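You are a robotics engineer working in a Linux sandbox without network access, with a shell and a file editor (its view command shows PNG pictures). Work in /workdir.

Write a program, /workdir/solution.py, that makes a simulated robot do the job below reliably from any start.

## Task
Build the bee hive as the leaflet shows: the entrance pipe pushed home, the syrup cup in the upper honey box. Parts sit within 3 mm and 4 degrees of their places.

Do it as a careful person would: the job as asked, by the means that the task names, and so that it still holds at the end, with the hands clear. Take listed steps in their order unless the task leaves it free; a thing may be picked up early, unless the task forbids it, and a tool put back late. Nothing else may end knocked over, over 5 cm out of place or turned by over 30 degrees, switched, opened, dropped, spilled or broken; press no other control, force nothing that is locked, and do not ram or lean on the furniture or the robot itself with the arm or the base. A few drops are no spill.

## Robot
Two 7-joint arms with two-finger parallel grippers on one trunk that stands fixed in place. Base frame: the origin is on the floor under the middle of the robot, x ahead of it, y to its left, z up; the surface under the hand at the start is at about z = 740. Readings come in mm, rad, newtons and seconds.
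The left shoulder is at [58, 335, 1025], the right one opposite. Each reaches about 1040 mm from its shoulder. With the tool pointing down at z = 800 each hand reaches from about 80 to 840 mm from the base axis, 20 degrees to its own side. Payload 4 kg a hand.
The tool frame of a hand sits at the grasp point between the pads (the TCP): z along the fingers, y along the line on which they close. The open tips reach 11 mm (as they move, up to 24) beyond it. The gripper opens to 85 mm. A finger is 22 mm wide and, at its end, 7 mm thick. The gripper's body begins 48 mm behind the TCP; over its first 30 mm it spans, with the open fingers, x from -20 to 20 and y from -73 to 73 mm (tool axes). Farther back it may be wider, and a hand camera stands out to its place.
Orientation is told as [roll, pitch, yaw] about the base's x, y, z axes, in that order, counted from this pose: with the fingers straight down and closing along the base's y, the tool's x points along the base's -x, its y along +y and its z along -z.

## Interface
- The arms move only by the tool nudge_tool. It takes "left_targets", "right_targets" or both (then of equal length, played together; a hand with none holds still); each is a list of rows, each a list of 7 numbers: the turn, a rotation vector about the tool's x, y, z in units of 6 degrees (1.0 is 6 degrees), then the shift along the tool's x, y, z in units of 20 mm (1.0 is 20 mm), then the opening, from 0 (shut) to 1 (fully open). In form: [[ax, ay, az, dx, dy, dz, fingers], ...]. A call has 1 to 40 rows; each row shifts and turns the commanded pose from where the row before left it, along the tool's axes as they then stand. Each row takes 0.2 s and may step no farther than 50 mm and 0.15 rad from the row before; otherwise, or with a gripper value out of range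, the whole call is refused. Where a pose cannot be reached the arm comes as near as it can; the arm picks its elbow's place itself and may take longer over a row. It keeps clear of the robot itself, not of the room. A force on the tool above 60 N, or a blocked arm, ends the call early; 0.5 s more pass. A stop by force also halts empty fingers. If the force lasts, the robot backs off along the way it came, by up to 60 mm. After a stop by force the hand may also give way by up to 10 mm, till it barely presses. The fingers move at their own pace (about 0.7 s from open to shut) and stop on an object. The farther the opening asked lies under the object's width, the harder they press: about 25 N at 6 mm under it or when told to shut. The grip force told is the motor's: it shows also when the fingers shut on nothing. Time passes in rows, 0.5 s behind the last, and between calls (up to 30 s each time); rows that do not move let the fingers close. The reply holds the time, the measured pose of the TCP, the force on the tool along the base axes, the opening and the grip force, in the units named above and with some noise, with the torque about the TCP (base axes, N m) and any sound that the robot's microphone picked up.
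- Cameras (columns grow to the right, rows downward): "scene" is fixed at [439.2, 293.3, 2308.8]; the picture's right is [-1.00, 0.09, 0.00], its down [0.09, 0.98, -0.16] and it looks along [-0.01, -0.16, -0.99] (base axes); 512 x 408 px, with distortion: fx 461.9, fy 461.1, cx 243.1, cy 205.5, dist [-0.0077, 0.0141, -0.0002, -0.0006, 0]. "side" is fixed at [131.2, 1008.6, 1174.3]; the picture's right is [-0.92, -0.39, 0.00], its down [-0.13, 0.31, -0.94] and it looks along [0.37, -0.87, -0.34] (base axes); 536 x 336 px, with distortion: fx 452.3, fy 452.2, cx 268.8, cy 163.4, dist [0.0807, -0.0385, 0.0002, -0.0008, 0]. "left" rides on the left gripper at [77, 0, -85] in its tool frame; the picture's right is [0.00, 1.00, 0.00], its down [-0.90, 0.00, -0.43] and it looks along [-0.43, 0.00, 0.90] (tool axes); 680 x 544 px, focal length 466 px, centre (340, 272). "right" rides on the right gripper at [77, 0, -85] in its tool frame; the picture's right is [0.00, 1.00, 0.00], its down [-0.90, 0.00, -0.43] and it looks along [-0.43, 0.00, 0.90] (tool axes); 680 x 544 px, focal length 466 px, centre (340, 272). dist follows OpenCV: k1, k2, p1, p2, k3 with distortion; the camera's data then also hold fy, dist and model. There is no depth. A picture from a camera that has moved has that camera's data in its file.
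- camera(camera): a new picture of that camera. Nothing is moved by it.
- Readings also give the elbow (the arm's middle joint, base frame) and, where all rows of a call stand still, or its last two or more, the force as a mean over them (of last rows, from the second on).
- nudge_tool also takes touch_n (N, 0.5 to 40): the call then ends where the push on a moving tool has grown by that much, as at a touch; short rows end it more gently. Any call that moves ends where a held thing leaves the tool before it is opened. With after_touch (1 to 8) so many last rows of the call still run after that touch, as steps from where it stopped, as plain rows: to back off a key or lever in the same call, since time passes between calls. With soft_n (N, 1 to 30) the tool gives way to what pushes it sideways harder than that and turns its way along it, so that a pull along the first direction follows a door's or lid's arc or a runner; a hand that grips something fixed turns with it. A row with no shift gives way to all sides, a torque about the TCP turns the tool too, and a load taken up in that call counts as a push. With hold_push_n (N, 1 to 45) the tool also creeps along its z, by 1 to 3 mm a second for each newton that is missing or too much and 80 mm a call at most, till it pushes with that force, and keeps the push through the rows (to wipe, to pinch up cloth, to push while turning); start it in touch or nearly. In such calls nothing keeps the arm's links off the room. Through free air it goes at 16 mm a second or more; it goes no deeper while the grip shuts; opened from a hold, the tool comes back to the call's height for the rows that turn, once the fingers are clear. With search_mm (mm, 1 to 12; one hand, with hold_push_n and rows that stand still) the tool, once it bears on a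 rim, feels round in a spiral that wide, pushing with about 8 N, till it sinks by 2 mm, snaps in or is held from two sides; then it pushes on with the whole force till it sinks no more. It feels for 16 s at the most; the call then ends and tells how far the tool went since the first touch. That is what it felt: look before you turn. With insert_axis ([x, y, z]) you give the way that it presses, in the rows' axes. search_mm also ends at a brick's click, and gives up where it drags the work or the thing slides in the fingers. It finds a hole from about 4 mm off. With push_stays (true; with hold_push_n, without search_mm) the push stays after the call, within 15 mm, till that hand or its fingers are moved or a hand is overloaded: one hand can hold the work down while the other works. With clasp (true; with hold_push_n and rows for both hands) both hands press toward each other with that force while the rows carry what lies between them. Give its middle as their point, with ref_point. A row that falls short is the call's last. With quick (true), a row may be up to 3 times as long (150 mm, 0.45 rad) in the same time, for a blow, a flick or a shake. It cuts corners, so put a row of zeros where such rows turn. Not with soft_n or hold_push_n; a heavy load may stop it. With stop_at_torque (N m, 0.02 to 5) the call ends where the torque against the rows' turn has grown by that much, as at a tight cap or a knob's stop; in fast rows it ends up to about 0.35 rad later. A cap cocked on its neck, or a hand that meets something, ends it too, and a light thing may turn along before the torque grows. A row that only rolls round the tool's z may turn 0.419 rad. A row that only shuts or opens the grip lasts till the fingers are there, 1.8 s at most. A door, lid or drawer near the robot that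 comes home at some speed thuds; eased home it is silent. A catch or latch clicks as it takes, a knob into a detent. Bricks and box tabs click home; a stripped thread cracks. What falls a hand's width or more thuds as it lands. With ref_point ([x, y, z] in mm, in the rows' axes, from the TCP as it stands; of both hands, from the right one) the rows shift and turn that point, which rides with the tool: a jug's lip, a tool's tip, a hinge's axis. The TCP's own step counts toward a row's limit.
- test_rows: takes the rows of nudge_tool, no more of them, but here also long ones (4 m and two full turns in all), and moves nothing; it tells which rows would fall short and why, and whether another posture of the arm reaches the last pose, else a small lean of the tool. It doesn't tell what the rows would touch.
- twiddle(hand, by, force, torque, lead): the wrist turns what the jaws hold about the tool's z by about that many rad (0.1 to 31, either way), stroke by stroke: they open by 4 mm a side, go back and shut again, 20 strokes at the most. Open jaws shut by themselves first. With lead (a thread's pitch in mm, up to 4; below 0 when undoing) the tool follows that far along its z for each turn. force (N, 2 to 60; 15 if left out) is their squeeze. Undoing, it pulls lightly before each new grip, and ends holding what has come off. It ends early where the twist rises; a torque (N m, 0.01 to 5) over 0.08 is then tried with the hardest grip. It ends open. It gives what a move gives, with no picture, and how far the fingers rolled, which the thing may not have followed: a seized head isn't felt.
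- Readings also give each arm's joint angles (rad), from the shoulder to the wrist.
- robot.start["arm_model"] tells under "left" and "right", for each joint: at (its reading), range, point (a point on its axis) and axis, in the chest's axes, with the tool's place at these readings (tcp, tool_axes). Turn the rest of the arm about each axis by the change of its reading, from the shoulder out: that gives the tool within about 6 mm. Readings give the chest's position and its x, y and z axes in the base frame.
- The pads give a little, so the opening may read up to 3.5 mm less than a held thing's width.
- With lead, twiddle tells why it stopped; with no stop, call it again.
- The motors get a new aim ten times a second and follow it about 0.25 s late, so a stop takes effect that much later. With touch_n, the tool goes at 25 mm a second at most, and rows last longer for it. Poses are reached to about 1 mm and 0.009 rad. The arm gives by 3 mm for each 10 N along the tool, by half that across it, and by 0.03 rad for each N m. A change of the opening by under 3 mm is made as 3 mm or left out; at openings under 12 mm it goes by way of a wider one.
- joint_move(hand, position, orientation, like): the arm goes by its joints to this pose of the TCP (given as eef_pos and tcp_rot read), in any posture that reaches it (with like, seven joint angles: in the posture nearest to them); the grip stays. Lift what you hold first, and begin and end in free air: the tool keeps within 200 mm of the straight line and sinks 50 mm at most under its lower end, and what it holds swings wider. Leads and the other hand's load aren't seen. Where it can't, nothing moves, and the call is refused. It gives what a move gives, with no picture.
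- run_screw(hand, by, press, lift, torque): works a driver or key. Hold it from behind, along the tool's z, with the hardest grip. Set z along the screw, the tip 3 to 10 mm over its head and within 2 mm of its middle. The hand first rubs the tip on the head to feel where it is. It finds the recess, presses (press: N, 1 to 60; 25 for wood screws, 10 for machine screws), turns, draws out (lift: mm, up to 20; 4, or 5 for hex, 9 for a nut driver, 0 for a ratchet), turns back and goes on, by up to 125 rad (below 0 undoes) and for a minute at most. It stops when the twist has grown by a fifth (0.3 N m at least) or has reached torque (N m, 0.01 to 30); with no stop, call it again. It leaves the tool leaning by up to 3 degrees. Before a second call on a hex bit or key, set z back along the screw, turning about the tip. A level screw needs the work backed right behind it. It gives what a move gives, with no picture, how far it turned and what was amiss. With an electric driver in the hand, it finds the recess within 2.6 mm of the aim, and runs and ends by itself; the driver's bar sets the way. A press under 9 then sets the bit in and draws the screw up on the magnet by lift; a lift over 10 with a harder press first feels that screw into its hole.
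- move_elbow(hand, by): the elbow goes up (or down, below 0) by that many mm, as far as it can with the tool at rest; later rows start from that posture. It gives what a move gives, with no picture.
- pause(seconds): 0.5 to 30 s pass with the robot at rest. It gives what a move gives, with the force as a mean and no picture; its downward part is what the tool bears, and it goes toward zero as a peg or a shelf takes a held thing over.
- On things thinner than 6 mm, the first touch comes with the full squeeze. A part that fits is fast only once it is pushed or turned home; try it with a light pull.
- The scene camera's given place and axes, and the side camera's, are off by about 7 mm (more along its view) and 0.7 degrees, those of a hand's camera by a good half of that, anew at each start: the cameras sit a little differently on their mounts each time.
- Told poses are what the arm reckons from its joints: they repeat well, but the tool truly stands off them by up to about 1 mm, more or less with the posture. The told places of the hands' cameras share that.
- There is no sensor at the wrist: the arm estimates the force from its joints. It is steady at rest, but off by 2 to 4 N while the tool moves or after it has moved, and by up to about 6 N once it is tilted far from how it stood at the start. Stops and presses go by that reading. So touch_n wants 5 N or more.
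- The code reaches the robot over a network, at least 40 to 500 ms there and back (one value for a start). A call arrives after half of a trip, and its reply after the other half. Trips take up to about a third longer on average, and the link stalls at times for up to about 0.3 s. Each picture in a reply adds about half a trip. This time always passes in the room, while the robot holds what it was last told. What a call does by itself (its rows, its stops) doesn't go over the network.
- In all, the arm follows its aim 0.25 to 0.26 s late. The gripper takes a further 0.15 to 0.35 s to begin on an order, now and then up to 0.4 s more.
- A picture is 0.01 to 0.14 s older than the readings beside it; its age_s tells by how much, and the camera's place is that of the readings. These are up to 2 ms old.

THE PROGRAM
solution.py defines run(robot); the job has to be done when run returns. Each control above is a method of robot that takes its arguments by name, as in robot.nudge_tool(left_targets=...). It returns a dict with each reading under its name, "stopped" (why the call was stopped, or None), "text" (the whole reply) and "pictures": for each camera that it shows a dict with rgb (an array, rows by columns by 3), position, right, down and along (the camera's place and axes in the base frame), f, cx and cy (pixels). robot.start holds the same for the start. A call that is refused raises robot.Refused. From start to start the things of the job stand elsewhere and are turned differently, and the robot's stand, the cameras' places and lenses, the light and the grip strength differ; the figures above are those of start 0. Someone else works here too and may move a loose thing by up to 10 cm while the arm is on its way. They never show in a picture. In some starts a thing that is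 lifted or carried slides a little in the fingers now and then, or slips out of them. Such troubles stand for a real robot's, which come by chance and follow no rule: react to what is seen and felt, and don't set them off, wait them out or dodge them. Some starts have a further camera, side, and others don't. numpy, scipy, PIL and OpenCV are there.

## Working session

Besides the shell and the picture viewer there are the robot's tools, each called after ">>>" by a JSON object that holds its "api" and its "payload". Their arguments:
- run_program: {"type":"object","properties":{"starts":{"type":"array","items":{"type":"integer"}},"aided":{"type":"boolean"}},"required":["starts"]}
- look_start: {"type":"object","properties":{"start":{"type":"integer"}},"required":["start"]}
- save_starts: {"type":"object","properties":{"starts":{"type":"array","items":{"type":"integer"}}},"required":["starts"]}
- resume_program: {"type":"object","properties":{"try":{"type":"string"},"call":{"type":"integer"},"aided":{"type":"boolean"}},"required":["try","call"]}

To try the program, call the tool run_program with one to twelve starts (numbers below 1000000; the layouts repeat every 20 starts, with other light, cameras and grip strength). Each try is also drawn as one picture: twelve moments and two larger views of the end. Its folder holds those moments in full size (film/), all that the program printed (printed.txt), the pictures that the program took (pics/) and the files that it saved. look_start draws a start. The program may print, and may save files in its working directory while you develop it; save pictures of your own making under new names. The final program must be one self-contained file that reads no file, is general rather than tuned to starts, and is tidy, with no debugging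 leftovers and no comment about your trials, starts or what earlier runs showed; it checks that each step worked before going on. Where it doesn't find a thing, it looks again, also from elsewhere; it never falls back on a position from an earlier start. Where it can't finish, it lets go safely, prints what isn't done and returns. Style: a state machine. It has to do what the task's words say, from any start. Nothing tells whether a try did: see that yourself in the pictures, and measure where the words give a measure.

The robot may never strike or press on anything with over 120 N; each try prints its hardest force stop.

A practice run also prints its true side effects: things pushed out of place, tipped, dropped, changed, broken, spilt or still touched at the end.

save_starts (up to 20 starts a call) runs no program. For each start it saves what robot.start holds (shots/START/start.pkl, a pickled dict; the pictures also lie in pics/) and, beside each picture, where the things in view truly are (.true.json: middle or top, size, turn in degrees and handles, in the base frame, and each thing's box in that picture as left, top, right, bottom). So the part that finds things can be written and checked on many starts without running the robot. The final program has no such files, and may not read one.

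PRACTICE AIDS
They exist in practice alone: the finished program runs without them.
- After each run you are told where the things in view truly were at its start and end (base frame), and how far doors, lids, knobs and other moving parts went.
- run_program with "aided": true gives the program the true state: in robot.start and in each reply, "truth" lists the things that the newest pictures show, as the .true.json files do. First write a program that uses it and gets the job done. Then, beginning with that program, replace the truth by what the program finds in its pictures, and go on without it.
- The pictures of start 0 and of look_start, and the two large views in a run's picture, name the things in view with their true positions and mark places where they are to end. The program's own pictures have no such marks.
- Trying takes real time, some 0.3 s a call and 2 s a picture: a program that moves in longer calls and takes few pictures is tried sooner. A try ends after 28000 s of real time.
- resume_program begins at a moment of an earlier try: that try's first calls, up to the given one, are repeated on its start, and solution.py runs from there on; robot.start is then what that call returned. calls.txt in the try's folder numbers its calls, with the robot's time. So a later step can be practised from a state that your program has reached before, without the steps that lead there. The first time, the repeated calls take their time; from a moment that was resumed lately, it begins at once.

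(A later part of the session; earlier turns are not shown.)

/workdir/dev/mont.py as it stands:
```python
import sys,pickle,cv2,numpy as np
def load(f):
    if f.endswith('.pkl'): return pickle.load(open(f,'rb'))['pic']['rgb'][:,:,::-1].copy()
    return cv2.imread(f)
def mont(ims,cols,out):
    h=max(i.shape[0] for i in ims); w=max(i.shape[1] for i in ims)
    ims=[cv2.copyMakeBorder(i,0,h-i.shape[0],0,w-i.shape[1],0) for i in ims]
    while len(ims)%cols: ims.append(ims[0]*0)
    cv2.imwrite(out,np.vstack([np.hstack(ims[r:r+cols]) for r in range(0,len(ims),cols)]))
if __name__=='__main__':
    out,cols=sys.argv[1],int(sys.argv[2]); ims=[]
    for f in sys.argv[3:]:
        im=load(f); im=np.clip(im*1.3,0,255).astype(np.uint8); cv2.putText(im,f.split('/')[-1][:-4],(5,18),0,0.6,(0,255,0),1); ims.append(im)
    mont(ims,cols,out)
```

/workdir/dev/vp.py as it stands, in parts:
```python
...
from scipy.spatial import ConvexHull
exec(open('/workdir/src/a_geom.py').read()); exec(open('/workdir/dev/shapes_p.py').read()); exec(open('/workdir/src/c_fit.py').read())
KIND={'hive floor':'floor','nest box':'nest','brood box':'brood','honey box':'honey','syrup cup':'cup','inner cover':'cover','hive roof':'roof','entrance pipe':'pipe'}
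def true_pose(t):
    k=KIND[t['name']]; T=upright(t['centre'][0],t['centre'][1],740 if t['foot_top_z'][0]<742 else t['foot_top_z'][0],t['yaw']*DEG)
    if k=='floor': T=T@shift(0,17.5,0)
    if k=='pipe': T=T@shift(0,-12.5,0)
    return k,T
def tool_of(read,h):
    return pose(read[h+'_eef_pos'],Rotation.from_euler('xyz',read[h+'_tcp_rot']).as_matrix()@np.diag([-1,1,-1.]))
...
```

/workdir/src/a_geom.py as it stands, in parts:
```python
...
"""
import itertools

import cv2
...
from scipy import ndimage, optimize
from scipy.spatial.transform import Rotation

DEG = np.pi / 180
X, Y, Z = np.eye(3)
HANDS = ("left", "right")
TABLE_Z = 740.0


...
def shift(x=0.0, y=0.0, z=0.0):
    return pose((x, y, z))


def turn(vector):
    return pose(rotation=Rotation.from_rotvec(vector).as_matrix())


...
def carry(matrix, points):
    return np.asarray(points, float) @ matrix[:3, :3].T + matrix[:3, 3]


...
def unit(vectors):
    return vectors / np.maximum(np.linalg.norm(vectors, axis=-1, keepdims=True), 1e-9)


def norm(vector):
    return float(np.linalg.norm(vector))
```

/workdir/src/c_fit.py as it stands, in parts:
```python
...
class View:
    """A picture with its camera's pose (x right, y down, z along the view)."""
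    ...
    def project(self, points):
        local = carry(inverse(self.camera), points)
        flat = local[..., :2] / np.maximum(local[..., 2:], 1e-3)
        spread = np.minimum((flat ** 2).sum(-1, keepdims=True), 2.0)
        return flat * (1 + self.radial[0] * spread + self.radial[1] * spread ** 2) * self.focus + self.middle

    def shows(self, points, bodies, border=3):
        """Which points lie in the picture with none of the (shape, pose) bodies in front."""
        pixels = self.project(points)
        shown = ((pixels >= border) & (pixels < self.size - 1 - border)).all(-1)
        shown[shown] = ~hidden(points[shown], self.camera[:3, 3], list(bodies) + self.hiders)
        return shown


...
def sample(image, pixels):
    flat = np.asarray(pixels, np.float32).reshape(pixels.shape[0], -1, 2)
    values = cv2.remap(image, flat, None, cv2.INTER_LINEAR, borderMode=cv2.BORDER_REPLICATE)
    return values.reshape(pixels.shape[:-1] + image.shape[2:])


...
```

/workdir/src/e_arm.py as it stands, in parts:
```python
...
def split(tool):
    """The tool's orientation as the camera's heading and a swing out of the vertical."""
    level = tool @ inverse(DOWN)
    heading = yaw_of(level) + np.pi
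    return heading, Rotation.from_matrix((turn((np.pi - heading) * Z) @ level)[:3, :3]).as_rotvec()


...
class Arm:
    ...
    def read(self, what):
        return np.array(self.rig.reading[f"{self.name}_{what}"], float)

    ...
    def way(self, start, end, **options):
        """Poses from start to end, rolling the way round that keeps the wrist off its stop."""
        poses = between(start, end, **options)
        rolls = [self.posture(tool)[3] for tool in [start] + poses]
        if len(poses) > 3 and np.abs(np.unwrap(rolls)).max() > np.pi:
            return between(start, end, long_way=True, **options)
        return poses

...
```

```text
truly, at the start (base frame, mm): hive floor middle [341.0, -13.0, 757.0], turned -7.0 degrees; nest box middle [352.0, 174.0, 771.0], turned 176.0 degrees; brood box middle [525.0, -200.0, 766.0], turned 5.0 degrees; honey box middle [329.0, -208.0, 762.0], turned -88.0 degrees; honey box middle [531.0, 136.0, 762.0], turned -143.0 degrees; syrup cup middle [466.0, 357.0, 752.0], turned 108.0 degrees; inner cover middle [636.0, 340.0, 750.0], turned -22.0 degrees; hive roof middle [534.0, -441.0, 772.0], turned -12.0 degrees; entrance pipe middle [351.0, -409.0, 752.0], turned 15.0 degrees; hive leaflet middle [789.0, -105.0, 873.0], turned -79.0 degrees
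truly, at the end (base frame, mm): hive floor middle [341.0, -13.0, 757.0], turned -7.0 degrees; nest box middle [352.0, 174.0, 771.0], turned 176.0 degrees; brood box middle [525.0, -200.0, 766.0], turned 5.0 degrees; honey box middle [329.0, -208.0, 762.0], turned -88.0 degrees; honey box middle [531.0, 136.0, 762.0], turned -143.0 degrees; syrup cup middle [466.0, 357.0, 752.0], turned 108.0 degrees; inner cover middle [636.0, 340.0, 750.0], turned -22.0 degrees; hive roof middle [534.0, -441.0, 772.0], turned -12.0 degrees; entrance pipe middle [351.0, -409.0, 752.0], turned 15.0 degrees
32  0.365 -0.527  1.538  0.129  0.768  0.112] [ 0.78 -0.02] [-1. 14. -2.] 1065
sv err [ 0.28  0.7  -0.46  0.29  0.11 -0.01] F [ 0.3 -1.2  0.8] gap 85.1 t 39.9
    0 [-0.627  0.489 -0.892  1.258  0.374  1.557  1.363] [ 1.53 -1.47] [ -4. -41.  13.] 1088
sv err [-0.67  0.3  -0.76 -0.05 -0.09  0.28] F [ 0.8 -1.3 -0.3] gap 85.1 t 43.4
    0 [-0.361  0.047 -0.866  1.698  0.033  1.239  0.021] [1.26 0.22] [38. 52. -6.] 1091
cal err [-0.09  0.35 -0.07  0.17 -0.11  0.13] F [ 1.1 -1.4  0.2] gap 85.1 t 46.9
    0 [-0.339  0.332 -1.023  1.998  0.34   0.991  0.897] [ 0.98 -0.93] [ -8. -13.   5.] 945
skip 0 1.2624002650147248
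cal err [ 0.89 -0.34 -0.15  0.1   0.03  0.1 ] F [-0.1 -1.1  0.5] gap 85.1 t 54.1
    0.93 [ 0.456  0.335 -0.272  1.847  0.22   1.121 -2.574] [1.17 2.76] [ 34.  34. -10.] 941
sv err [ 0.34  0.3   0.53 -0.04  0.08  0.21] F [-0.8  0.1  0.1] gap 85.1 t 61.9
    0 [-0.387  0.513 -0.284  1.07   0.314  1.552 -1.436] [ 1.58 -1.5 ] [ -1. -17.  -4.] 1091
sv err [0.35 0.4  1.04 0.1  0.2  0.1 ] F [0.7 1.4 0.3] gap 85.1 t 64.5
    0 [ 0.019  0.504 -0.328  1.091  0.326  1.621 -1.878] [ 1.65 -1.93] [  5. -11.  -5.] 1091
sv err [ 0.23 -0.1   1.73  0.08  0.2   0.21] F [-0.1  0.6 -0.4] gap 85.1 t 67.0
    0.82 [ 0.473  0.763 -0.314  0.63   0.367  1.874 -2.196] [ 1.9 -2.2] [-1.  4. -6.] 1091
sv err [-0.28  0.6   1.7  -0.47  0.02 -0.08] F [-2.4 -0.5  1.3] gap 85.1 t 71.4
    0 [ 0.145  0.489 -0.585  1.379  0.686  0.995 -0.897] [ 0.99 -0.88] [-8.  6.  1.] 1065
sv err [-0.39  0.6  -0.1  -0.07  0.02 -0.18] F [-2.1  0.5  0. ] gap 85.1 t 74.8
    0 [-0.789  0.419 -0.778  1.531  0.319  0.792 -0.031] [0.78 0.02] [ 1. 18.  5.] 1065
sv err [-0.72  0.1   0.24 -0.11 -0.11  0.07] F [1.4 0.8 0.9] gap 85.1 t 79.5
    0 [-0.723  0.588 -1.162  1.251  0.538  1.621  1.23 ] [1.53 1.48] [-18.  80.  32.] 1088
sv err [-0.78  0.83  0.74 -0.42  0.03  0.11] F [-0.1  1.1  0.3] gap 85.1 t 82.8
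    0 [-0.578  0.077 -1.117  1.7    0.082  1.236 -0.031] [ 1.26 -0.21] [ 30. -40.  -7.] 1091
cal err [-0.65 -0.04  1.23  0.29 -0.29 -0.01] F [0.1 0.8 1.2] gap 85.1 t 86.4
    0 [-0.34   0.768 -1.11   1.506  0.703  1.312  0.901] [1.15 1.24] [-53.  90.  53.] 945
cal err [-0.34  1.2   1.3   0.01 -0.08 -0.02] F [-1.8 -0.3  1.3] gap 85.1 t 91.2
    0.15 [ 0.127  0.209 -0.38   2.201  0.686  0.442 -1.068] [ 0.59 -1.34] [ 29. -46. -10.] 927
cal err [ 0.72 -0.28  1.34 -0.05  0.2   0.3 ] F [ 0.8  0.4 -0.5] gap 85.1 t 95.8
    0.38 [ 0.375  0.607 -0.077  1.377  0.197  1.267 -2.26 ] [ 1.33 -2.43] [ 21. -42. -10.] 941

start 12: the program ran to its end; ended at 107 s after 45 calls; force stops 0; side effects: none; picture: runs/010_start12/film.png
truly, at the start (base frame, mm): hive floor middle [462.0, 82.0, 757.0], turned -92.0 degrees; nest box middle [319.0, 241.0, 771.0], turned -84.0 degrees; brood box middle [550.0, -97.0, 766.0], turned -84.0 degrees; honey box middle [370.0, -128.0, 762.0], turned 33.0 degrees; honey box middle [496.0, 276.0, 762.0], turned -62.0 degrees; syrup cup middle [288.0, 460.0, 752.0], turned 7.0 degrees; inner cover middle [632.0, 484.0, 750.0], turned -161.0 degrees; hive roof middle [462.0, -354.0, 772.0], turned 26.0 degrees; entrance pipe middle [319.0, -277.0, 752.0], turned 17.0 degrees; hive leaflet middle [781.0, 136.0, 873.0], turned -86.0 degrees
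truly, at the end (base frame, mm): hive floor middle [462.0, 82.0, 757.0], turned -92.0 degrees; nest box middle [319.0, 241.0, 771.0], turned -84.0 degrees; brood box middle [550.0, -97.0, 766.0], turned -84.0 degrees; honey box middle [370.0, -128.0, 762.0], turned 33.0 degrees; honey box middle [496.0, 276.0, 762.0], turned -62.0 degrees; syrup cup middle [288.0, 460.0, 752.0], turned 7.0 degrees; inner cover middle [632.0, 484.0, 750.0], turned -161.0 degrees; hive roof middle [462.0, -354.0, 772.0], turned 26.0 degrees; entrance pipe middle [319.0, -277.0, 752.0], turned 17.0 degrees
7 -0.518  1.534  0.12   0.773  0.12 ] [ 0.78 -0.05] [-2.  7. -2.] 1065
sv err [-0.22  0.5   0.54 -0.17  0.11 -0.01] F [ 2.2 -0.7  0.4] gap 85.1 t 42.5
    0 [-0.63   0.499 -0.908  1.253  0.384  1.569  1.356] [ 1.52 -1.49] [ -8. -50.  17.] 1088
sv err [-0.24 -0.09 -0.48  0.   -0.15 -0.  ] F [ 1.5  1.2 -0.1] gap 85.1 t 46.2
    0 [-0.372  0.051 -0.88   1.696  0.037  1.239  0.012] [1.26 0.2 ] [32. 47. -6.] 1091
cal err [ 0.16  0.61 -0.07 -0.11  0.11  0.02] F [ 1.4 -1.   1.7] gap 85.1 t 50.0
    0.08 [-0.565  0.126 -0.942  2.145  0.124  0.927  1.299] [ 0.96 -1.1 ] [19. 38. -7.] 945
skip 0 1.9008688161117124
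cal err [ 0.77 -0.75  0.34  0.13  0.03 -0.07] F [0.  0.8 1.5] gap 85.1 t 57.5
    0.82 [ 0.075  0.23  -0.579  2.032  0.276  1.065 -2.55 ] [1.1  2.69] [22. 26. -6.] 941
sv err [ 0.14  0.    0.5   0.   -0.2  -0.01] F [-0.3 -0.3  0.9] gap 85.1 t 65.6
    0 [-0.243  0.496 -0.003  1.075  0.169  1.532 -1.335] [ 1.58 -1.51] [ -7. -48.  -5.] 1091
sv err [ 0.07 -0.3  -0.84  0.01 -0.09 -0.07] F [ 0.3 -1.1  0.4] gap 85.1 t 68.5
    0 [ 0.154  0.485 -0.075  1.089  0.204  1.604 -1.785] [ 1.65 -1.94] [ 12. -40.  -6.] 1091
sv err [ 0.4   0.3  -0.98  0.01 -0.09 -0.07] F [ 0.4  0.  -0.7] gap 85.1 t 71.4
    0.78 [ 0.546  0.744 -0.061  0.63   0.192  1.861 -2.117] [ 1.89 -2.21] [ 15. -15.  -7.] 1091
sv err [ 1.58  0.5  -1.72  0.13  0.08  0.28] F [ 1.6  1.7 -0.2] gap 85.1 t 76.1
    0 [ 0.279  0.442 -0.344  1.386  0.522  0.934 -0.792] [ 0.99 -0.89] [ 14. -17.  -5.] 1065
sv err [ 0.36  1.5  -0.81  0.24  0.08  0.28] F [ 0.7  1.7 -0.3] gap 85.1 t 79.6
    0 [-0.623  0.361 -0.506  1.536  0.105  0.77   0.133] [0.78 0.02] [ -1. -16.  -2.] 1065
sv err [-1.12 -0.1  -0.46  0.   -0.11  0.13] F [ 1.  -1.3  0. ] gap 85.1 t 84.5
    0 [-0.609  0.483 -0.859  1.251  0.361  1.56   1.375] [1.53 1.47] [-6. 37. 12.] 1088
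sv err [ 0.26 -0.16 -1.21 -0.03  0.2   0.17] F [0.2 0.  0.3] gap 85.1 t 88.1
    0 [-0.34   0.042 -0.841  1.7    0.03   1.236  0.016] [ 1.26 -0.22] [ 39. -54.  -6.] 1091
cal err [-0.36  0.62 -1.07  0.    0.17 -0.02] F [ 0.6 -0.6 -0.4] gap 85.1 t 92.0
    0 [-0.014  0.798 -0.902  1.279  0.611  1.342  0.878] [1.24 1.1 ] [-43.  60.  34.] 945
cal err [ 1.34 -0.2  -0.9   0.08  0.27  0.19] F [1.4 1.  1.2] gap 85.1 t 96.9
    0 [ 0.506  0.346 -0.227  1.981  0.682  0.581 -1.241] [ 0.73 -1.46] [ 39. -38. -10.] 927
cal err [ 0.37 -0.56 -1.06 -0.12  0.03  0.01] F [ 0.1 -0.9  1. ] gap 85.1 t 101.9
    0.5 [ 0.571  0.771  0.023  1.052  0.113  1.436 -2.32 ] [ 1.48 -2.5 ] [ 28. -40.  -8.] 941

start 13: the program ran to its end; ended at 88 s after 47 calls; force stops 0; side effects: none; picture: runs/010_start13/film.png
truly, at the start (base frame, mm): hive floor middle [433.0, -52.0, 757.0], turned -179.0 degrees; nest box middle [431.0, 129.0, 771.0], turned 91.0 degrees; brood box middle [626.0, -124.0, 766.0], turned -72.0 degrees; honey box middle [442.0, -238.0, 762.0], turned -107.0 degrees; honey box middle [627.0, 63.0, 762.0], turned -99.0 degrees; syrup cup middle [711.0, 255.0, 752.0], turned 105.0 degrees; inner cover middle [603.0, 409.0, 750.0], turned 81.0 degrees; hive roof middle [646.0, -461.0, 772.0], turned 173.0 degrees; entrance pipe middle [457.0, -366.0, 752.0], turned -25.0 degrees
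truly, at the end (base frame, mm): hive floor middle [433.0, -52.0, 757.0], turned -179.0 degrees; nest box middle [431.0, 129.0, 771.0], turned 91.0 degrees; brood box middle [626.0, -124.0, 766.0], turned -72.0 degrees; honey box middle [442.0, -238.0, 762.0], turned -107.0 degrees; honey box middle [627.0, 63.0, 762.0], turned -99.0 degrees; syrup cup middle [711.0, 255.0, 752.0], turned 105.0 degrees; inner cover middle [603.0, 409.0, 750.0], turned 81.0 degrees; hive roof middle [646.0, -461.0, 772.0], turned 173.0 degrees; entrance pipe middle [457.0, -366.0, 752.0], turned -25.0 degrees; hive leaflet middle [848.0, -56.0, 873.0], turned -95.0 degrees
    0 [-0.726  0.588 -1.162  1.25   0.532  1.623  1.232] [ 1.53 -1.47] [-18. -80.  33.] 1088
sv err [ 1.   -0.74 -1.08 -0.16  0.03 -0.4 ] F [-1.7  0.4 -1.3] gap 85.1 t 37.9
    0 [-0.576  0.082 -1.114  1.689  0.077  1.241 -0.031] [1.26 0.22] [29. 40. -7.] 1091
cal err [ 0.27 -0.53 -1.47 -0.11  0.29 -0.5 ] F [-2.   0.  -1.1] gap 85.1 t 41.0
    0 [-0.241  0.648 -1.159  1.716  0.628  1.206  0.656] [ 1.07 -0.98] [-66. -73.  42.] 945
cal err [ 1.47  0.7  -0.94 -0.01  0.1   0.02] F [-0.4 -0.9  0.1] gap 85.1 t 45.4
    0.46 [ 0.51   0.143 -0.407  2.276  0.77   0.59  -1.525] [0.76 1.75] [ 52.  34. -11.] 927
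cal err [-0.1   1.37 -1.54  0.2  -0.09 -0.18] F [-2.1  1.1 -2. ] gap 85.1 t 49.4
    0.78 [ 0.564  0.511 -0.106  1.541  0.176  1.229 -2.48 ] [1.28 2.67] [ 32.  38. -10.] 941
sv err [ 0.27  0.1   0.32 -0.11  0.08 -0.01] F [-0.5 -0.2  0.7] gap 85.1 t 56.5
    0 [-0.394  0.517 -0.297  1.066  0.319  1.557 -1.436] [ 1.58 -1.5 ] [ -2. -16.  -4.] 1091
sv err [-0.23  0.3   0.84 -0.09  0.2  -0.12] F [ 1.  -1.7  1.1] gap 85.1 t 58.6
    0 [ 0.016  0.51  -0.339  1.086  0.332  1.627 -1.88 ] [ 1.65 -1.93] [  4. -10.  -4.] 1091
sv err [-0.26  0.2   1.04 -0.11  0.08 -0.01] F [-0.3 -0.5 -0.6] gap 85.1 t 60.8
    0.81 [ 0.471  0.766 -0.319  0.623  0.37   1.881 -2.192] [ 1.9 -2.2] [-1.  4. -5.] 1091
sv err [-0.77  0.    0.15 -0.07  0.02 -0.08] F [ 0.   0.  -0.7] gap 85.1 t 64.6
    0 [ 0.119  0.492 -0.623  1.382  0.702  0.998 -0.908] [ 0.99 -0.88] [-10.  12.   3.] 1065
sv err [-0.46  0.7   0.21 -0.01 -0.09  0.02] F [-0.4 -0.1 -0.3] gap 85.1 t 67.3
    0 [-0.808  0.429 -0.812  1.531  0.342  0.798 -0.051] [0.78 0.02] [ 1. 24.  7.] 1065
sv err [-0.52 -0.4   0.24  0.11 -0.11  0.07] F [0.3 0.1 0. ] gap 85.1 t 71.5
    0 [-0.728  0.6   -1.187  1.248  0.552  1.634  1.218] [1.53 1.48] [-21.  84.  36.] 1088
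sv err [-0.62  0.02 -0.14 -0.02 -0.2   0.11] F [ 0.4 -0.6 -1.6] gap 85.1 t 74.4
    0 [-0.595  0.084 -1.14   1.695  0.084  1.241 -0.035] [ 1.26 -0.21] [ 28. -38.  -7.] 1091
cal err [-0.33 -1.3   0.93  0.17 -0.17  0.21] F [-0.2  0.8 -0.2] gap 85.1 t 77.4
    0.1 [-0.037  0.976 -1.033  0.998  0.794  1.524  0.97 ] [1.38 1.24] [-49.  74.  50.] 945
cal err [-0.36  0.8  -0.81 -0.13 -0.02 -0.08] F [ 0.1 -0.7 -0.6] gap 85.1 t 81.7
    0 [ 0.178  0.473 -0.476  1.826  0.784  0.653 -1.15 ] [ 0.69 -1.2 ] [ 6. -9. -5.] 927
cal err [ 0.94  0.51  0.87  0.02  0.08 -0.1 ] F [ 0.1 -0.2  1. ] gap 85.1 t 85.7
    0.65 [ 0.412  0.935 -0.161  0.738  0.265  1.587 -2.271] [ 1.63 -2.32] [  7.  -9. -10.] 941
```

```bash
cd /workdir && python3 dev/mont.py /tmp/m.png 4 $(for s in 0 1 4 5 6 7 8 9 10 11 12 13; do ls runs/010_start$s/p002_sv.pkl; done); python3 -c "
import cv2
im=cv2.imread('/tmp/m.png'); cv2.imwrite('/tmp/m.png',cv2.resize(im,None,fx=0.62,fy=0.62,interpolation=cv2.INTER_AREA))"
```

```text
(no output)
```

View /tmp/m.png

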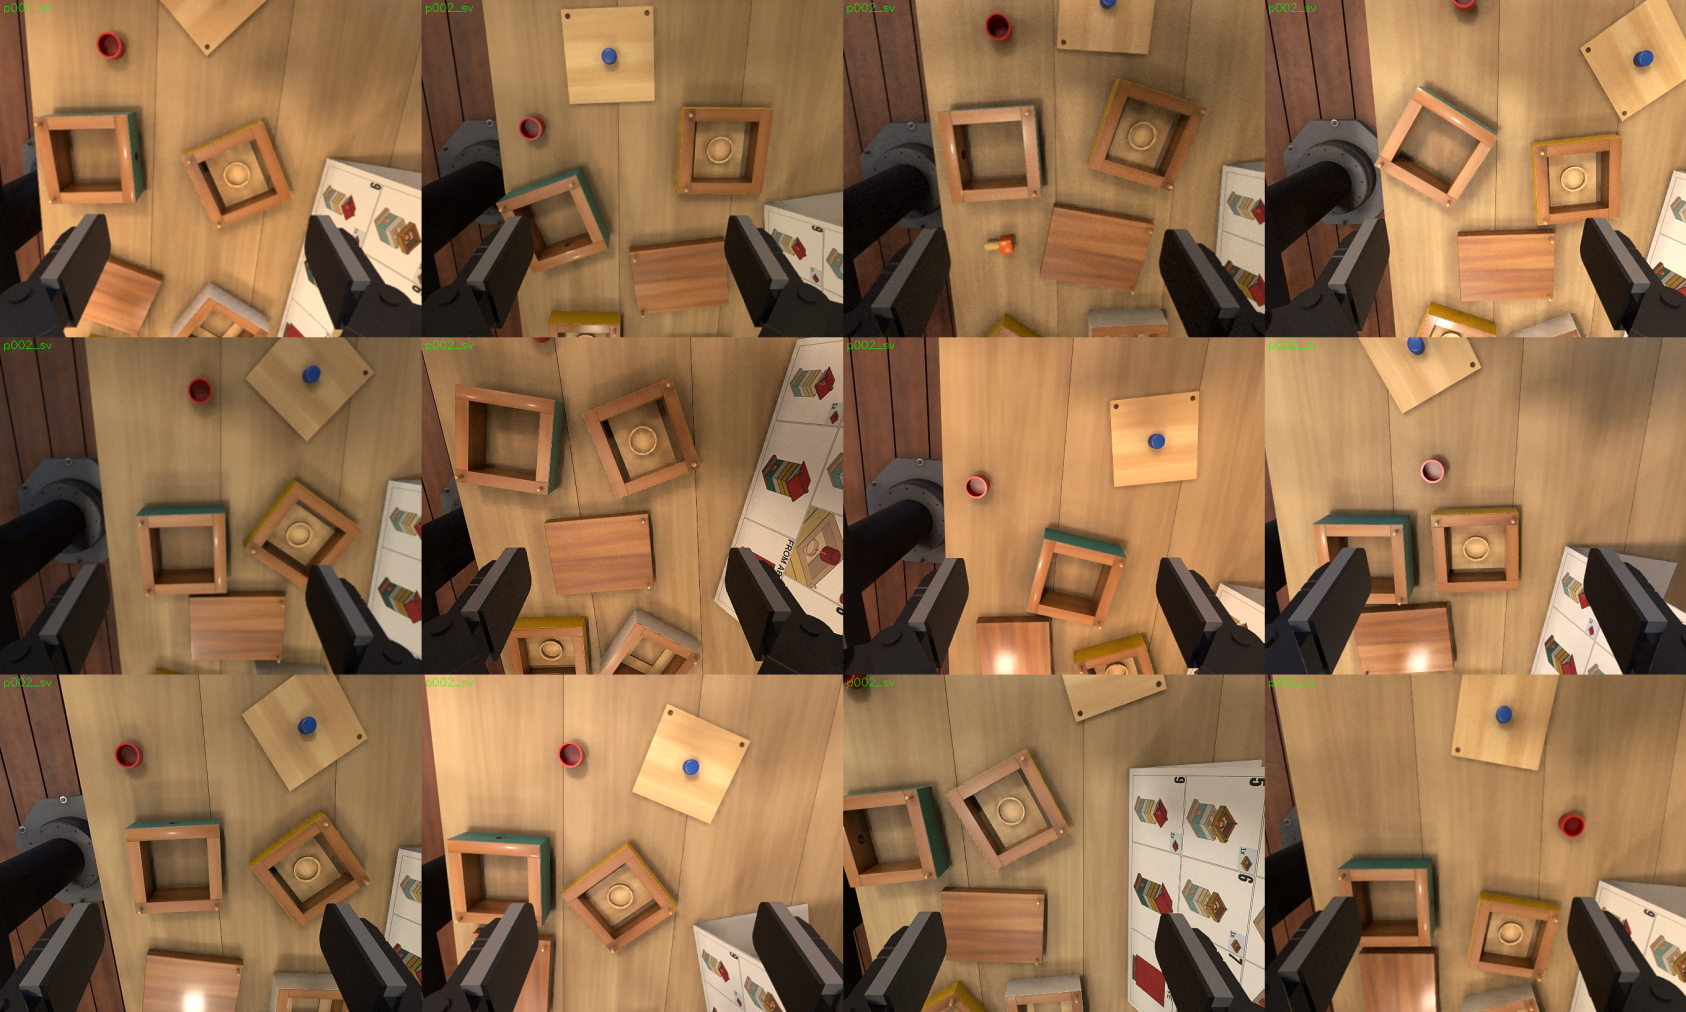

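```bash
cd /workdir && sed -i 's/^from scipy.spatial.transform import Rotation/from scipy.spatial import ConvexHull\nfrom scipy.spatial.transform import Rotation/' src/a_geom.py && cat > src/b_shapes.py <<'EOF'
# ---------------------------------------------------------------- shapes

class Shape:
    """A rigid thing: convex solids that hide and collide, edges to be found, and coloured spots."""

    def __init__(self):
        self.solids, self.edge_rows, self.spots, self.colours = [], [], np.zeros((0, 3)), []

    def solid(self, corners):
        hull = ConvexHull(np.asarray(corners, float))
        planes = np.unique(np.round(hull.equations, 5), axis=0)
        self.solids.append((planes[:, :3], -planes[:, 3], hull.points[hull.vertices]))

    def block(self, xs, ys, zs):
        self.solid(list(itertools.product(xs, ys, zs)))

    def rod(self, start, end, radius, sides=10):
        ring = circle(np.subtract(end, start), radius, sides)[0]
        self.solid(np.vstack([start + ring, end + ring]))

    def edge(self, start, end, radius=0.0, facing=(0, 0, 0), tag=PLAIN, pitch=4.0, margin=2.0, count=None):
        """A straight edge, or with a radius the outline of a rod or of a rounding that faces one way."""
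        start, end = np.array(start, float), np.array(end, float)
        length, along = norm(end - start), unit(end - start)
        facing = unit(np.array(facing, float))
        for distance in np.linspace(margin, length - margin, count or max(2, int(length / pitch))):
            for side in ((radius, -radius) if radius else (0.0,)):
                self.edge_rows.append([*(start + distance * along), *along, side, *facing, tag])

    def loop(self, corners, **options):
        for start, end in zip(corners, np.roll(corners, -1, axis=0)):
            self.edge(start, end, **options)

    def round_edge(self, middle, axis, radius, count, tag=PLAIN):
        for offset, along in zip(*circle(axis, radius, count)):
            self.edge_rows.append([*(np.array(middle) + offset), *along, 0, 0, 0, 0, tag])

    def rounded_block(self, xs, ys, zs, radius, pitch=4.0, frame=np.eye(4)):
        low, high = np.array([xs, ys, zs], float).T
        self.solid(carry(frame, list(itertools.product(*zip(low + 0.45 * radius, high - 0.45 * radius)))))
        for axis in range(3):
            for signs in itertools.product((-1, 1), repeat=2):
                facing = np.insert(np.array(signs, float), axis, 0)
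                start = np.where(facing > 0, high - radius, low + radius)
                end = np.where(facing == 0, high - radius, start)
                self.edge(*carry(frame, [start, end]), radius, frame[:3, :3] @ facing, pitch=pitch, margin=1.0)

    def paint(self, colour, points):
        self.spots = np.vstack([self.spots, points])
        self.colours += [colour] * len(points)

    def done(self, pitch=9.0):
        """Adds the skin: points along the solids' edges, by which clearances are judged."""
        self.edges = np.array(self.edge_rows).reshape(-1, 11)
        skin = []
        for normals, offsets, corners in self.solids:
            on_face = np.abs(corners @ normals.T - offsets) < 0.02
            for i, j in itertools.combinations(range(len(corners)), 2):
                if (on_face[i] & on_face[j]).sum() >= 2:
                    skin += list(np.linspace(corners[i], corners[j], int(norm(corners[i] - corners[j]) / pitch) + 2))
        self.skin = np.unique(np.round(skin, 1), axis=0)
        self.radius = np.linalg.norm(self.skin, axis=1).max()
        return self


def circle(axis, radius, count):
    """Offsets and tangents of points round an axis."""
    axis = unit(np.array(axis, float))
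    first = unit(np.cross(axis, X if abs(axis[0]) < 0.9 else Y))
    angles = (np.arange(count)[:, None] + 0.5) * 2 * np.pi / count
    offsets = np.cos(angles) * first + np.sin(angles) * np.cross(axis, first)
    return radius * offsets, np.cross(axis, offsets)


def square(half, z):
    return np.array([(-half, -half, z), (half, -half, z), (half, half, z), (-half, half, z)], float)


def grid(xs, ys, zs):
    return np.array(list(itertools.product(xs, ys, zs)), float)


def on_all_sides(points):
    return np.vstack([carry(turn(k * QUARTER * Z), points) for k in range(4)])


def add_pegs(shape, top):
    for x in (-WALL, WALL):
        shape.rod((x, WALL, top), (x, WALL, top + PEG_HEIGHT - 2), 2.7, 6)
        shape.edge((x, WALL, top), (x, WALL, top + PEG_HEIGHT - 3), 3.0, tag=PEG, margin=1.5, count=3)
        shape.round_edge((x, WALL, top + PEG_HEIGHT), Z, 1.8, 6, tag=PEG)


def floor_shape():
    shape, top = Shape(), HEIGHT["floor"]
    shape.rounded_block((-64.8, 64.8), (-100.2, 64.8), (0, top), 2.7)
    shape.paint("cedar", grid(np.linspace(-52, 52, 6), np.linspace(-88, 44, 7), [top]))
    add_pegs(shape, top)
    return shape.done()


def box_shape(kind, colour):
    shape, top = Shape(), HEIGHT[kind]
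    for side in (-1, 1):
        shape.block((-HALF, HALF), (side * INNER, side * HALF), (0, top))
        shape.block((side * INNER, side * HALF), (-HALF, HALF), (0, top))
    for half, z in ((HALF, top), (INNER, top), (HALF, 0)):
        shape.loop(square(half, z))
    for corner in square(HALF, 0):
        shape.edge(corner, corner + top * Z)
    add_pegs(shape, top)
    shape.paint("cedar", on_all_sides(grid(np.linspace(-44, 44, 6), [WALL], [top])))
    shape.paint(colour, on_all_sides(grid((-50, -34, -18, 18, 34, 50), [HALF], (0.35 * top, 0.65 * top))))
    if kind == "nest":
        shape.loop(square(INNER, 0))
        for y in (-HALF, -INNER):
            shape.round_edge((0, y, ENTRANCE_Z), Y, 7.35, 12, tag=PEG)
    elif kind == "brood":
        shape.loop(square(INNER, PLATE))
        shape.loop(square(25.0, PLATE), tag=KEY)
    else:
        shape.block((-INNER, INNER), (-INNER, INNER), (0, PLATE))
        for radius in (17.8, 20.6):
            shape.round_edge((0, 0, RING_HEIGHT), Z, radius, 24, tag=KEY)
    return shape.done()


def cup_shape():
    shape, top = Shape(), HEIGHT["cup"]
    shape.rod((0, 0, 0), (0, 0, top), 16.8, 16)
    shape.edge((0, 0, 0), (0, 0, top), 17.0, count=6)
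    for radius, z in ((17.0, top), (14.3, top), (17.0, 0)):
        shape.round_edge((0, 0, z), Z, radius, 32)
    for radius, z in ((15.6, top), (17.0, 8), (17.0, 16)):
        shape.paint("red", circle(Z, radius, 12)[0] + z * Z)
    return shape.done()


def cover_shape():
    shape = Shape()
    shape.block((-65, 65), (-65, 65), (0, PLATE))
    shape.loop(square(65.0, PLATE))
    for x in (-WALL, WALL):
        shape.round_edge((x, WALL, PLATE), Z, 3.7, 12, tag=PEG)
    shape.rod((0, 0, PLATE), (0, 0, 19.5), 10.4, 16)
    shape.edge((0, 0, PLATE), (0, 0, 18), 10.7, tag=KEY, count=4)
    shape.round_edge((0, 0, PLATE), Z, 10.7, 20, tag=KEY)
    shape.paint("blue", circle(Z, 5, 12)[0] + 20 * Z)
    return shape.done()


def roof_shape():
    shape = Shape()
    shape.solid([(x, y, z) for y in (-65, 65) for x, z in ((-65, 0), (65, 0), (-65, 20), (65, 20), (0, 45))])
    for flip in (0, np.pi):
        slope = turn(flip * Z) @ shift(z=49.7) @ turn(18.9 * DEG * Y)
        shape.rounded_block((-0.5, 85), (-77.9, 77.9), (-5.8, 0), 0.6, frame=slope)
        shape.paint("red", carry(slope, grid((25, 50, 75), np.linspace(-66, 66, 6), [0])))
    shape.rounded_block((-9, 9), (-70, 70), (40, HEIGHT["roof"]), 2.4)
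    return shape.done()


def pipe_shape():
    shape, middle = Shape(), HEIGHT["pipe"] / 2
    shape.rounded_block((-middle, middle), (-10.85, 10.85), (0, 2 * middle), 1.5, pitch=2.0)
    shape.rod((0, 10.85, middle), (0, PIPE_TIP - 1, middle), 6.7, 12)
    shape.edge((0, 10.85, middle), (0, PIPE_TIP - 3, middle), 6.95, tag=KEY, count=10)
    for y, radius, count in ((PIPE_TIP, 5.0, 12), (10.85, 6.95, 12), (-10.85, 4.0, 16)):
        shape.round_edge((0, y, middle), Y, radius, count, tag=KEY)
    for k in range(4):
        face = shift(z=middle) @ turn(k * QUARTER * Y)
        shape.paint("orange", carry(face, grid((-7, 0, 7), (-6, 0, 6), [middle])))
    return shape.done()


def leaflet_shape():
    """A card that stands like a tent; its frame lies in the middle of its front foot."""
    shape = Shape()
    shape.solid([(x, y, z) for x in (-210, 210) for y, z in ((0, 0), (LEAFLET_BACK, 265), (195, 0))])
    shape.loop([(-210, 0, 0), (210, 0, 0), (210, LEAFLET_BACK, 265), (-210, LEAFLET_BACK, 265)], pitch=8.0)
    return shape.done(pitch=40.0)


def finger_reach(gap):
    """How far the finger tips stand beyond the TCP."""
    return 57.15 * np.sqrt(1 - (gap / 114.3 - 0.096) ** 2) - 32.6


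@functools.lru_cache(maxsize=None)
def finger_shape(gap):
    shape, tip, face = Shape(), finger_reach(gap), gap / 2
    for side in (-1, 1):
        shape.block((-11, 11), (side * face, side * (face + 7.5)), (tip - 38, tip))
        shape.solid([(x, side * y, z) for x in (-8.5, 8.5) for y, z in
                     ((face + 5, tip), (face + 12.5, tip), (face + 22, tip - 38), (face + 5, tip - 38))])
        shape.solid([(x, side * y, z) for x in (-20, 20) for y, z in
                     ((face + 5, tip - 37), (face + 34, tip - 37), (min(face + 62, 75), -60), (70, -90), (0, -90), (0, -60))])
    return shape.done(pitch=6.0)


def wrist_shape():
    """The gripper's housing, the hand camera and the last link."""
    shape = Shape()
    shape.rod((0, 0, -78), (0, 0, -360), 55.0)
    shape.block((30, 105), (-45, 45), (-130, -62))
    return shape.done(pitch=14.0)


SHAPES = {"floor": floor_shape(), "nest": box_shape("nest", "teal"), "brood": box_shape("brood", "white"),
          "honey": box_shape("honey", "yellow"), "cup": cup_shape(), "cover": cover_shape(), "roof": roof_shape(),
          "pipe": pipe_shape(), "leaflet": leaflet_shape()}
WRIST = wrist_shape()


EOF
python3 - <<'EOF'
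s=open('/workdir/src/a_geom.py').read()
s=s.replace("import itertools\n","import functools\nimport itertools\n")
s=s.replace('''DEG = np.pi / 180
X, Y, Z = np.eye(3)
HANDS = ("left", "right")
TABLE_Z = 740.0
''','''DEG, QUARTER = np.pi / 180, np.pi / 2
X, Y, Z = np.eye(3)
TABLE_Z = 740.0

HEIGHT = {"floor": 22.0, "nest": 49.2, "brood": 39.0, "honey": 31.1, "cover": 3.1, "cup": 23.8, "roof": 63.6,
          "pipe": 23.7}
HALF, WALL, INNER = 65.1, 56.0, 47.05       # from a box's middle to a wall's outside, middle and inside
PLATE, RING_HEIGHT, PEG_HEIGHT = 3.1, 9.1, 13.3
ENTRANCE_Z, PIPE_TIP = 23.5, 36.0
LEAFLET_BACK = 100.0
PLAIN, PEG, KEY = range(3)                  # edges: plain, telling back from front, telling the kind
''')
open('/workdir/src/a_geom.py','w').write(s)
s=open('/workdir/dev/vp.py').read()
s=s.replace("exec(open('/workdir/dev/shapes_p.py').read())","exec(open('/workdir/src/b_shapes.py').read())")
s+='''
def load_run(d,pat='p*_sv.pkl'):
    truth=[true_pose(t) for t in pickle.load(open(d+'/truth0.pkl','rb')) if t['name'] in KIND]
    views=[]
    for f in sorted(glob.glob(d+'/'+pat)):
        p=pickle.load(open(f,'rb')); v=View(p['pic']); v.hand=p['hand']; v.file=f; v.truth=p['truth']
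        if p['hand']: v.hiders=[(finger_shape(round(p['read'][p['hand']+'_finger_gap'])),tool_of(p['read'],p['hand']))]
        views.append(v)
    return truth,views
RUNS=sorted(glob.glob('/workdir/runs/009_start*')+glob.glob('/workdir/runs/010_start*'),key=lambda s:int(s.split('start')[-1]))
'''
open('/workdir/dev/vp.py','w').write(s)
EOF
cat > dev/col1.py <<'EOF'
exec(open('/workdir/dev/vp.py').read())
data={}
for d in RUNS:
    truth,views=load_run(d); bodies=[(SHAPES[k],T) for k,T in truth]
    for hand in ('left','right'):
        vs=[v for v in views if v.hand==hand]; tab=[]
        for v in vs:
            v.lg=np.log(cv2.GaussianBlur(v.rgb,(0,0),1.0)+8)
            c=v.lg[:330:4,::4].reshape(-1,3); ch=np.c_[c[:,0]-c[:,1],c[:,1]-c[:,2],c.mean(1)]
            tab.append(ch[(ch[:,1]>0.2)&(ch[:,1]<0.8)&(ch[:,0]>0)&(ch[:,0]<0.5)])
        ref=np.median(np.vstack(tab),0); print(d[-7:],hand,np.round(ref,2),np.round(np.ptp([np.median(t,0) for t in tab],axis=0),2),end=' | ' if hand=='left' else '\n')
        for v in vs:
            for k,T in truth:
                s=SHAPES[k]; p=carry(T,s.spots); ok=v.shows(p,bodies)
                if not ok.any(): continue
                c=sample(v.lg,v.project(p[ok])[None])[0]; ch=np.c_[c[:,0]-c[:,1],c[:,1]-c[:,2],c.mean(1)]-ref
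                for col,x in zip(np.array(s.colours)[ok],ch): data.setdefault(col+'_'+k,[]).append(x)
            t=tab[0][::60]-ref; data.setdefault('table',[]).extend(t)
im=np.full((700,900,3),255,np.uint8)
cols={'cedar':(40,80,150),'teal':(130,130,0),'white':(150,150,150),'yellow':(0,200,220),'red':(0,0,220),'blue':(220,0,0),'orange':(0,130,255),'table':(0,0,0)}
for k,x in data.items():
    x=np.array(x); print(k,len(x),np.round(np.percentile(x,[15,50,85],axis=0).T,2).tolist())
    for a in x[::max(1,len(x)//700)]: cv2.circle(im,(int(400+a[0]*300),int(350-a[1]*300)),1,cols[k.split('_')[0]],-1)
cv2.imwrite('/tmp/m.png',im)
EOF
python3 dev/col1.py
```

```text
_start0 left [0.29 0.4  4.63] [0.02 0.04 0.19] | _start0 right [0.33 0.45 4.44] [0.02 0.03 0.19]
_start1 left [0.25 0.39 4.52] [0.01 0.02 0.25] | _start1 right [0.28 0.4  4.55] [0.01 0.03 0.28]
_start3 left [0.27 0.4  4.67] [0.01 0.01 0.19] | _start3 right [0.28 0.4  4.56] [0.01 0.02 0.08]
_start4 left [0.26 0.38 4.48] [0.01 0.03 0.27] | _start4 right [0.28 0.41 4.54] [0.01 0.03 0.23]
_start5 left [0.25 0.36 4.78] [0.02 0.03 0.29] | _start5 right [0.32 0.4  4.95] [0.02 0.03 0.18]
_start6 left [0.23 0.35 4.49] [0.03 0.04 0.29] | _start6 right [0.25 0.37 4.64] [0.01 0.04 0.23]
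_start7 left [0.29 0.4  4.5 ] [0.02 0.02 0.11] | _start7 right [0.26 0.39 4.59] [0.02 0.02 0.17]
_start8 left [0.31 0.4  4.66] [0.01 0.04 0.22] | _start8 right [0.28 0.38 4.52] [0.01 0.03 0.23]
_start9 left [0.24 0.33 4.69] [0.02 0.03 0.21] | _start9 right [0.25 0.36 4.6 ] [0.02 0.02 0.18]
start10 left [0.22 0.35 4.5 ] [0.02 0.04 0.24] | start10 right [0.28 0.38 4.53] [0.05 0.03 0.11]
start11 left [0.26 0.34 4.77] [0.02 0.01 0.28] | start11 right [0.28 0.34 4.65] [0.01 0.01 0.12]
start12 left [0.22 0.34 4.63] [0.01 0.01 0.17] | start12 right [0.24 0.32 4.69] [0.01 0.01 0.24]
start13 left [0.26 0.37 4.59] [0.01 0.02 0.18] | start13 right [0.41 0.44 4.57] [0.03 0.03 0.12]
cedar_nest 1306 [[0.07, 0.12, 0.15], [-0.05, 0.02, 0.08], [-0.14, 0.04, 0.19]]
teal_nest 1302 [[-0.75, -0.35, -0.04], [-0.19, -0.08, -0.01], [-0.88, -0.61, -0.27]]
cedar_honey 3132 [[0.08, 0.13, 0.18], [-0.05, 0.03, 0.12], [-0.23, -0.03, 0.14]]
yellow_honey 2939 [[0.02, 0.08, 0.12], [0.03, 0.41, 1.05], [-0.7, -0.42, -0.08]]
red_cup 1393 [[0.01, 0.39, 0.89], [-0.26, -0.05, 0.03], [-1.01, -0.38, -0.01]]
blue_cover 638 [[-0.67, -0.5, -0.23], [-0.89, -0.81, -0.56], [-0.41, -0.25, 0.01]]
table 35126 [[-0.02, -0.0, 0.1], [-0.09, -0.01, 0.02], [-0.45, 0.06, 0.18]]
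cedar_floor 3075 [[0.08, 0.12, 0.16], [-0.07, -0.0, 0.07], [-0.14, 0.03, 0.15]]
cedar_brood 1656 [[0.09, 0.15, 0.18], [-0.03, 0.05, 0.13], [-0.29, -0.06, 0.09]]
white_brood 1567 [[-0.09, -0.07, 0.01], [-0.17, -0.14, -0.03], [-0.24, 0.03, 0.17]]
red_roof 1949 [[0.53, 0.9, 1.04], [-0.25, -0.18, -0.12], [-0.57, -0.43, -0.12]]
orange_pipe 1034 [[0.07, 0.4, 0.52], [-0.01, 0.24, 0.55], [-0.66, -0.17, 0.11]]
```

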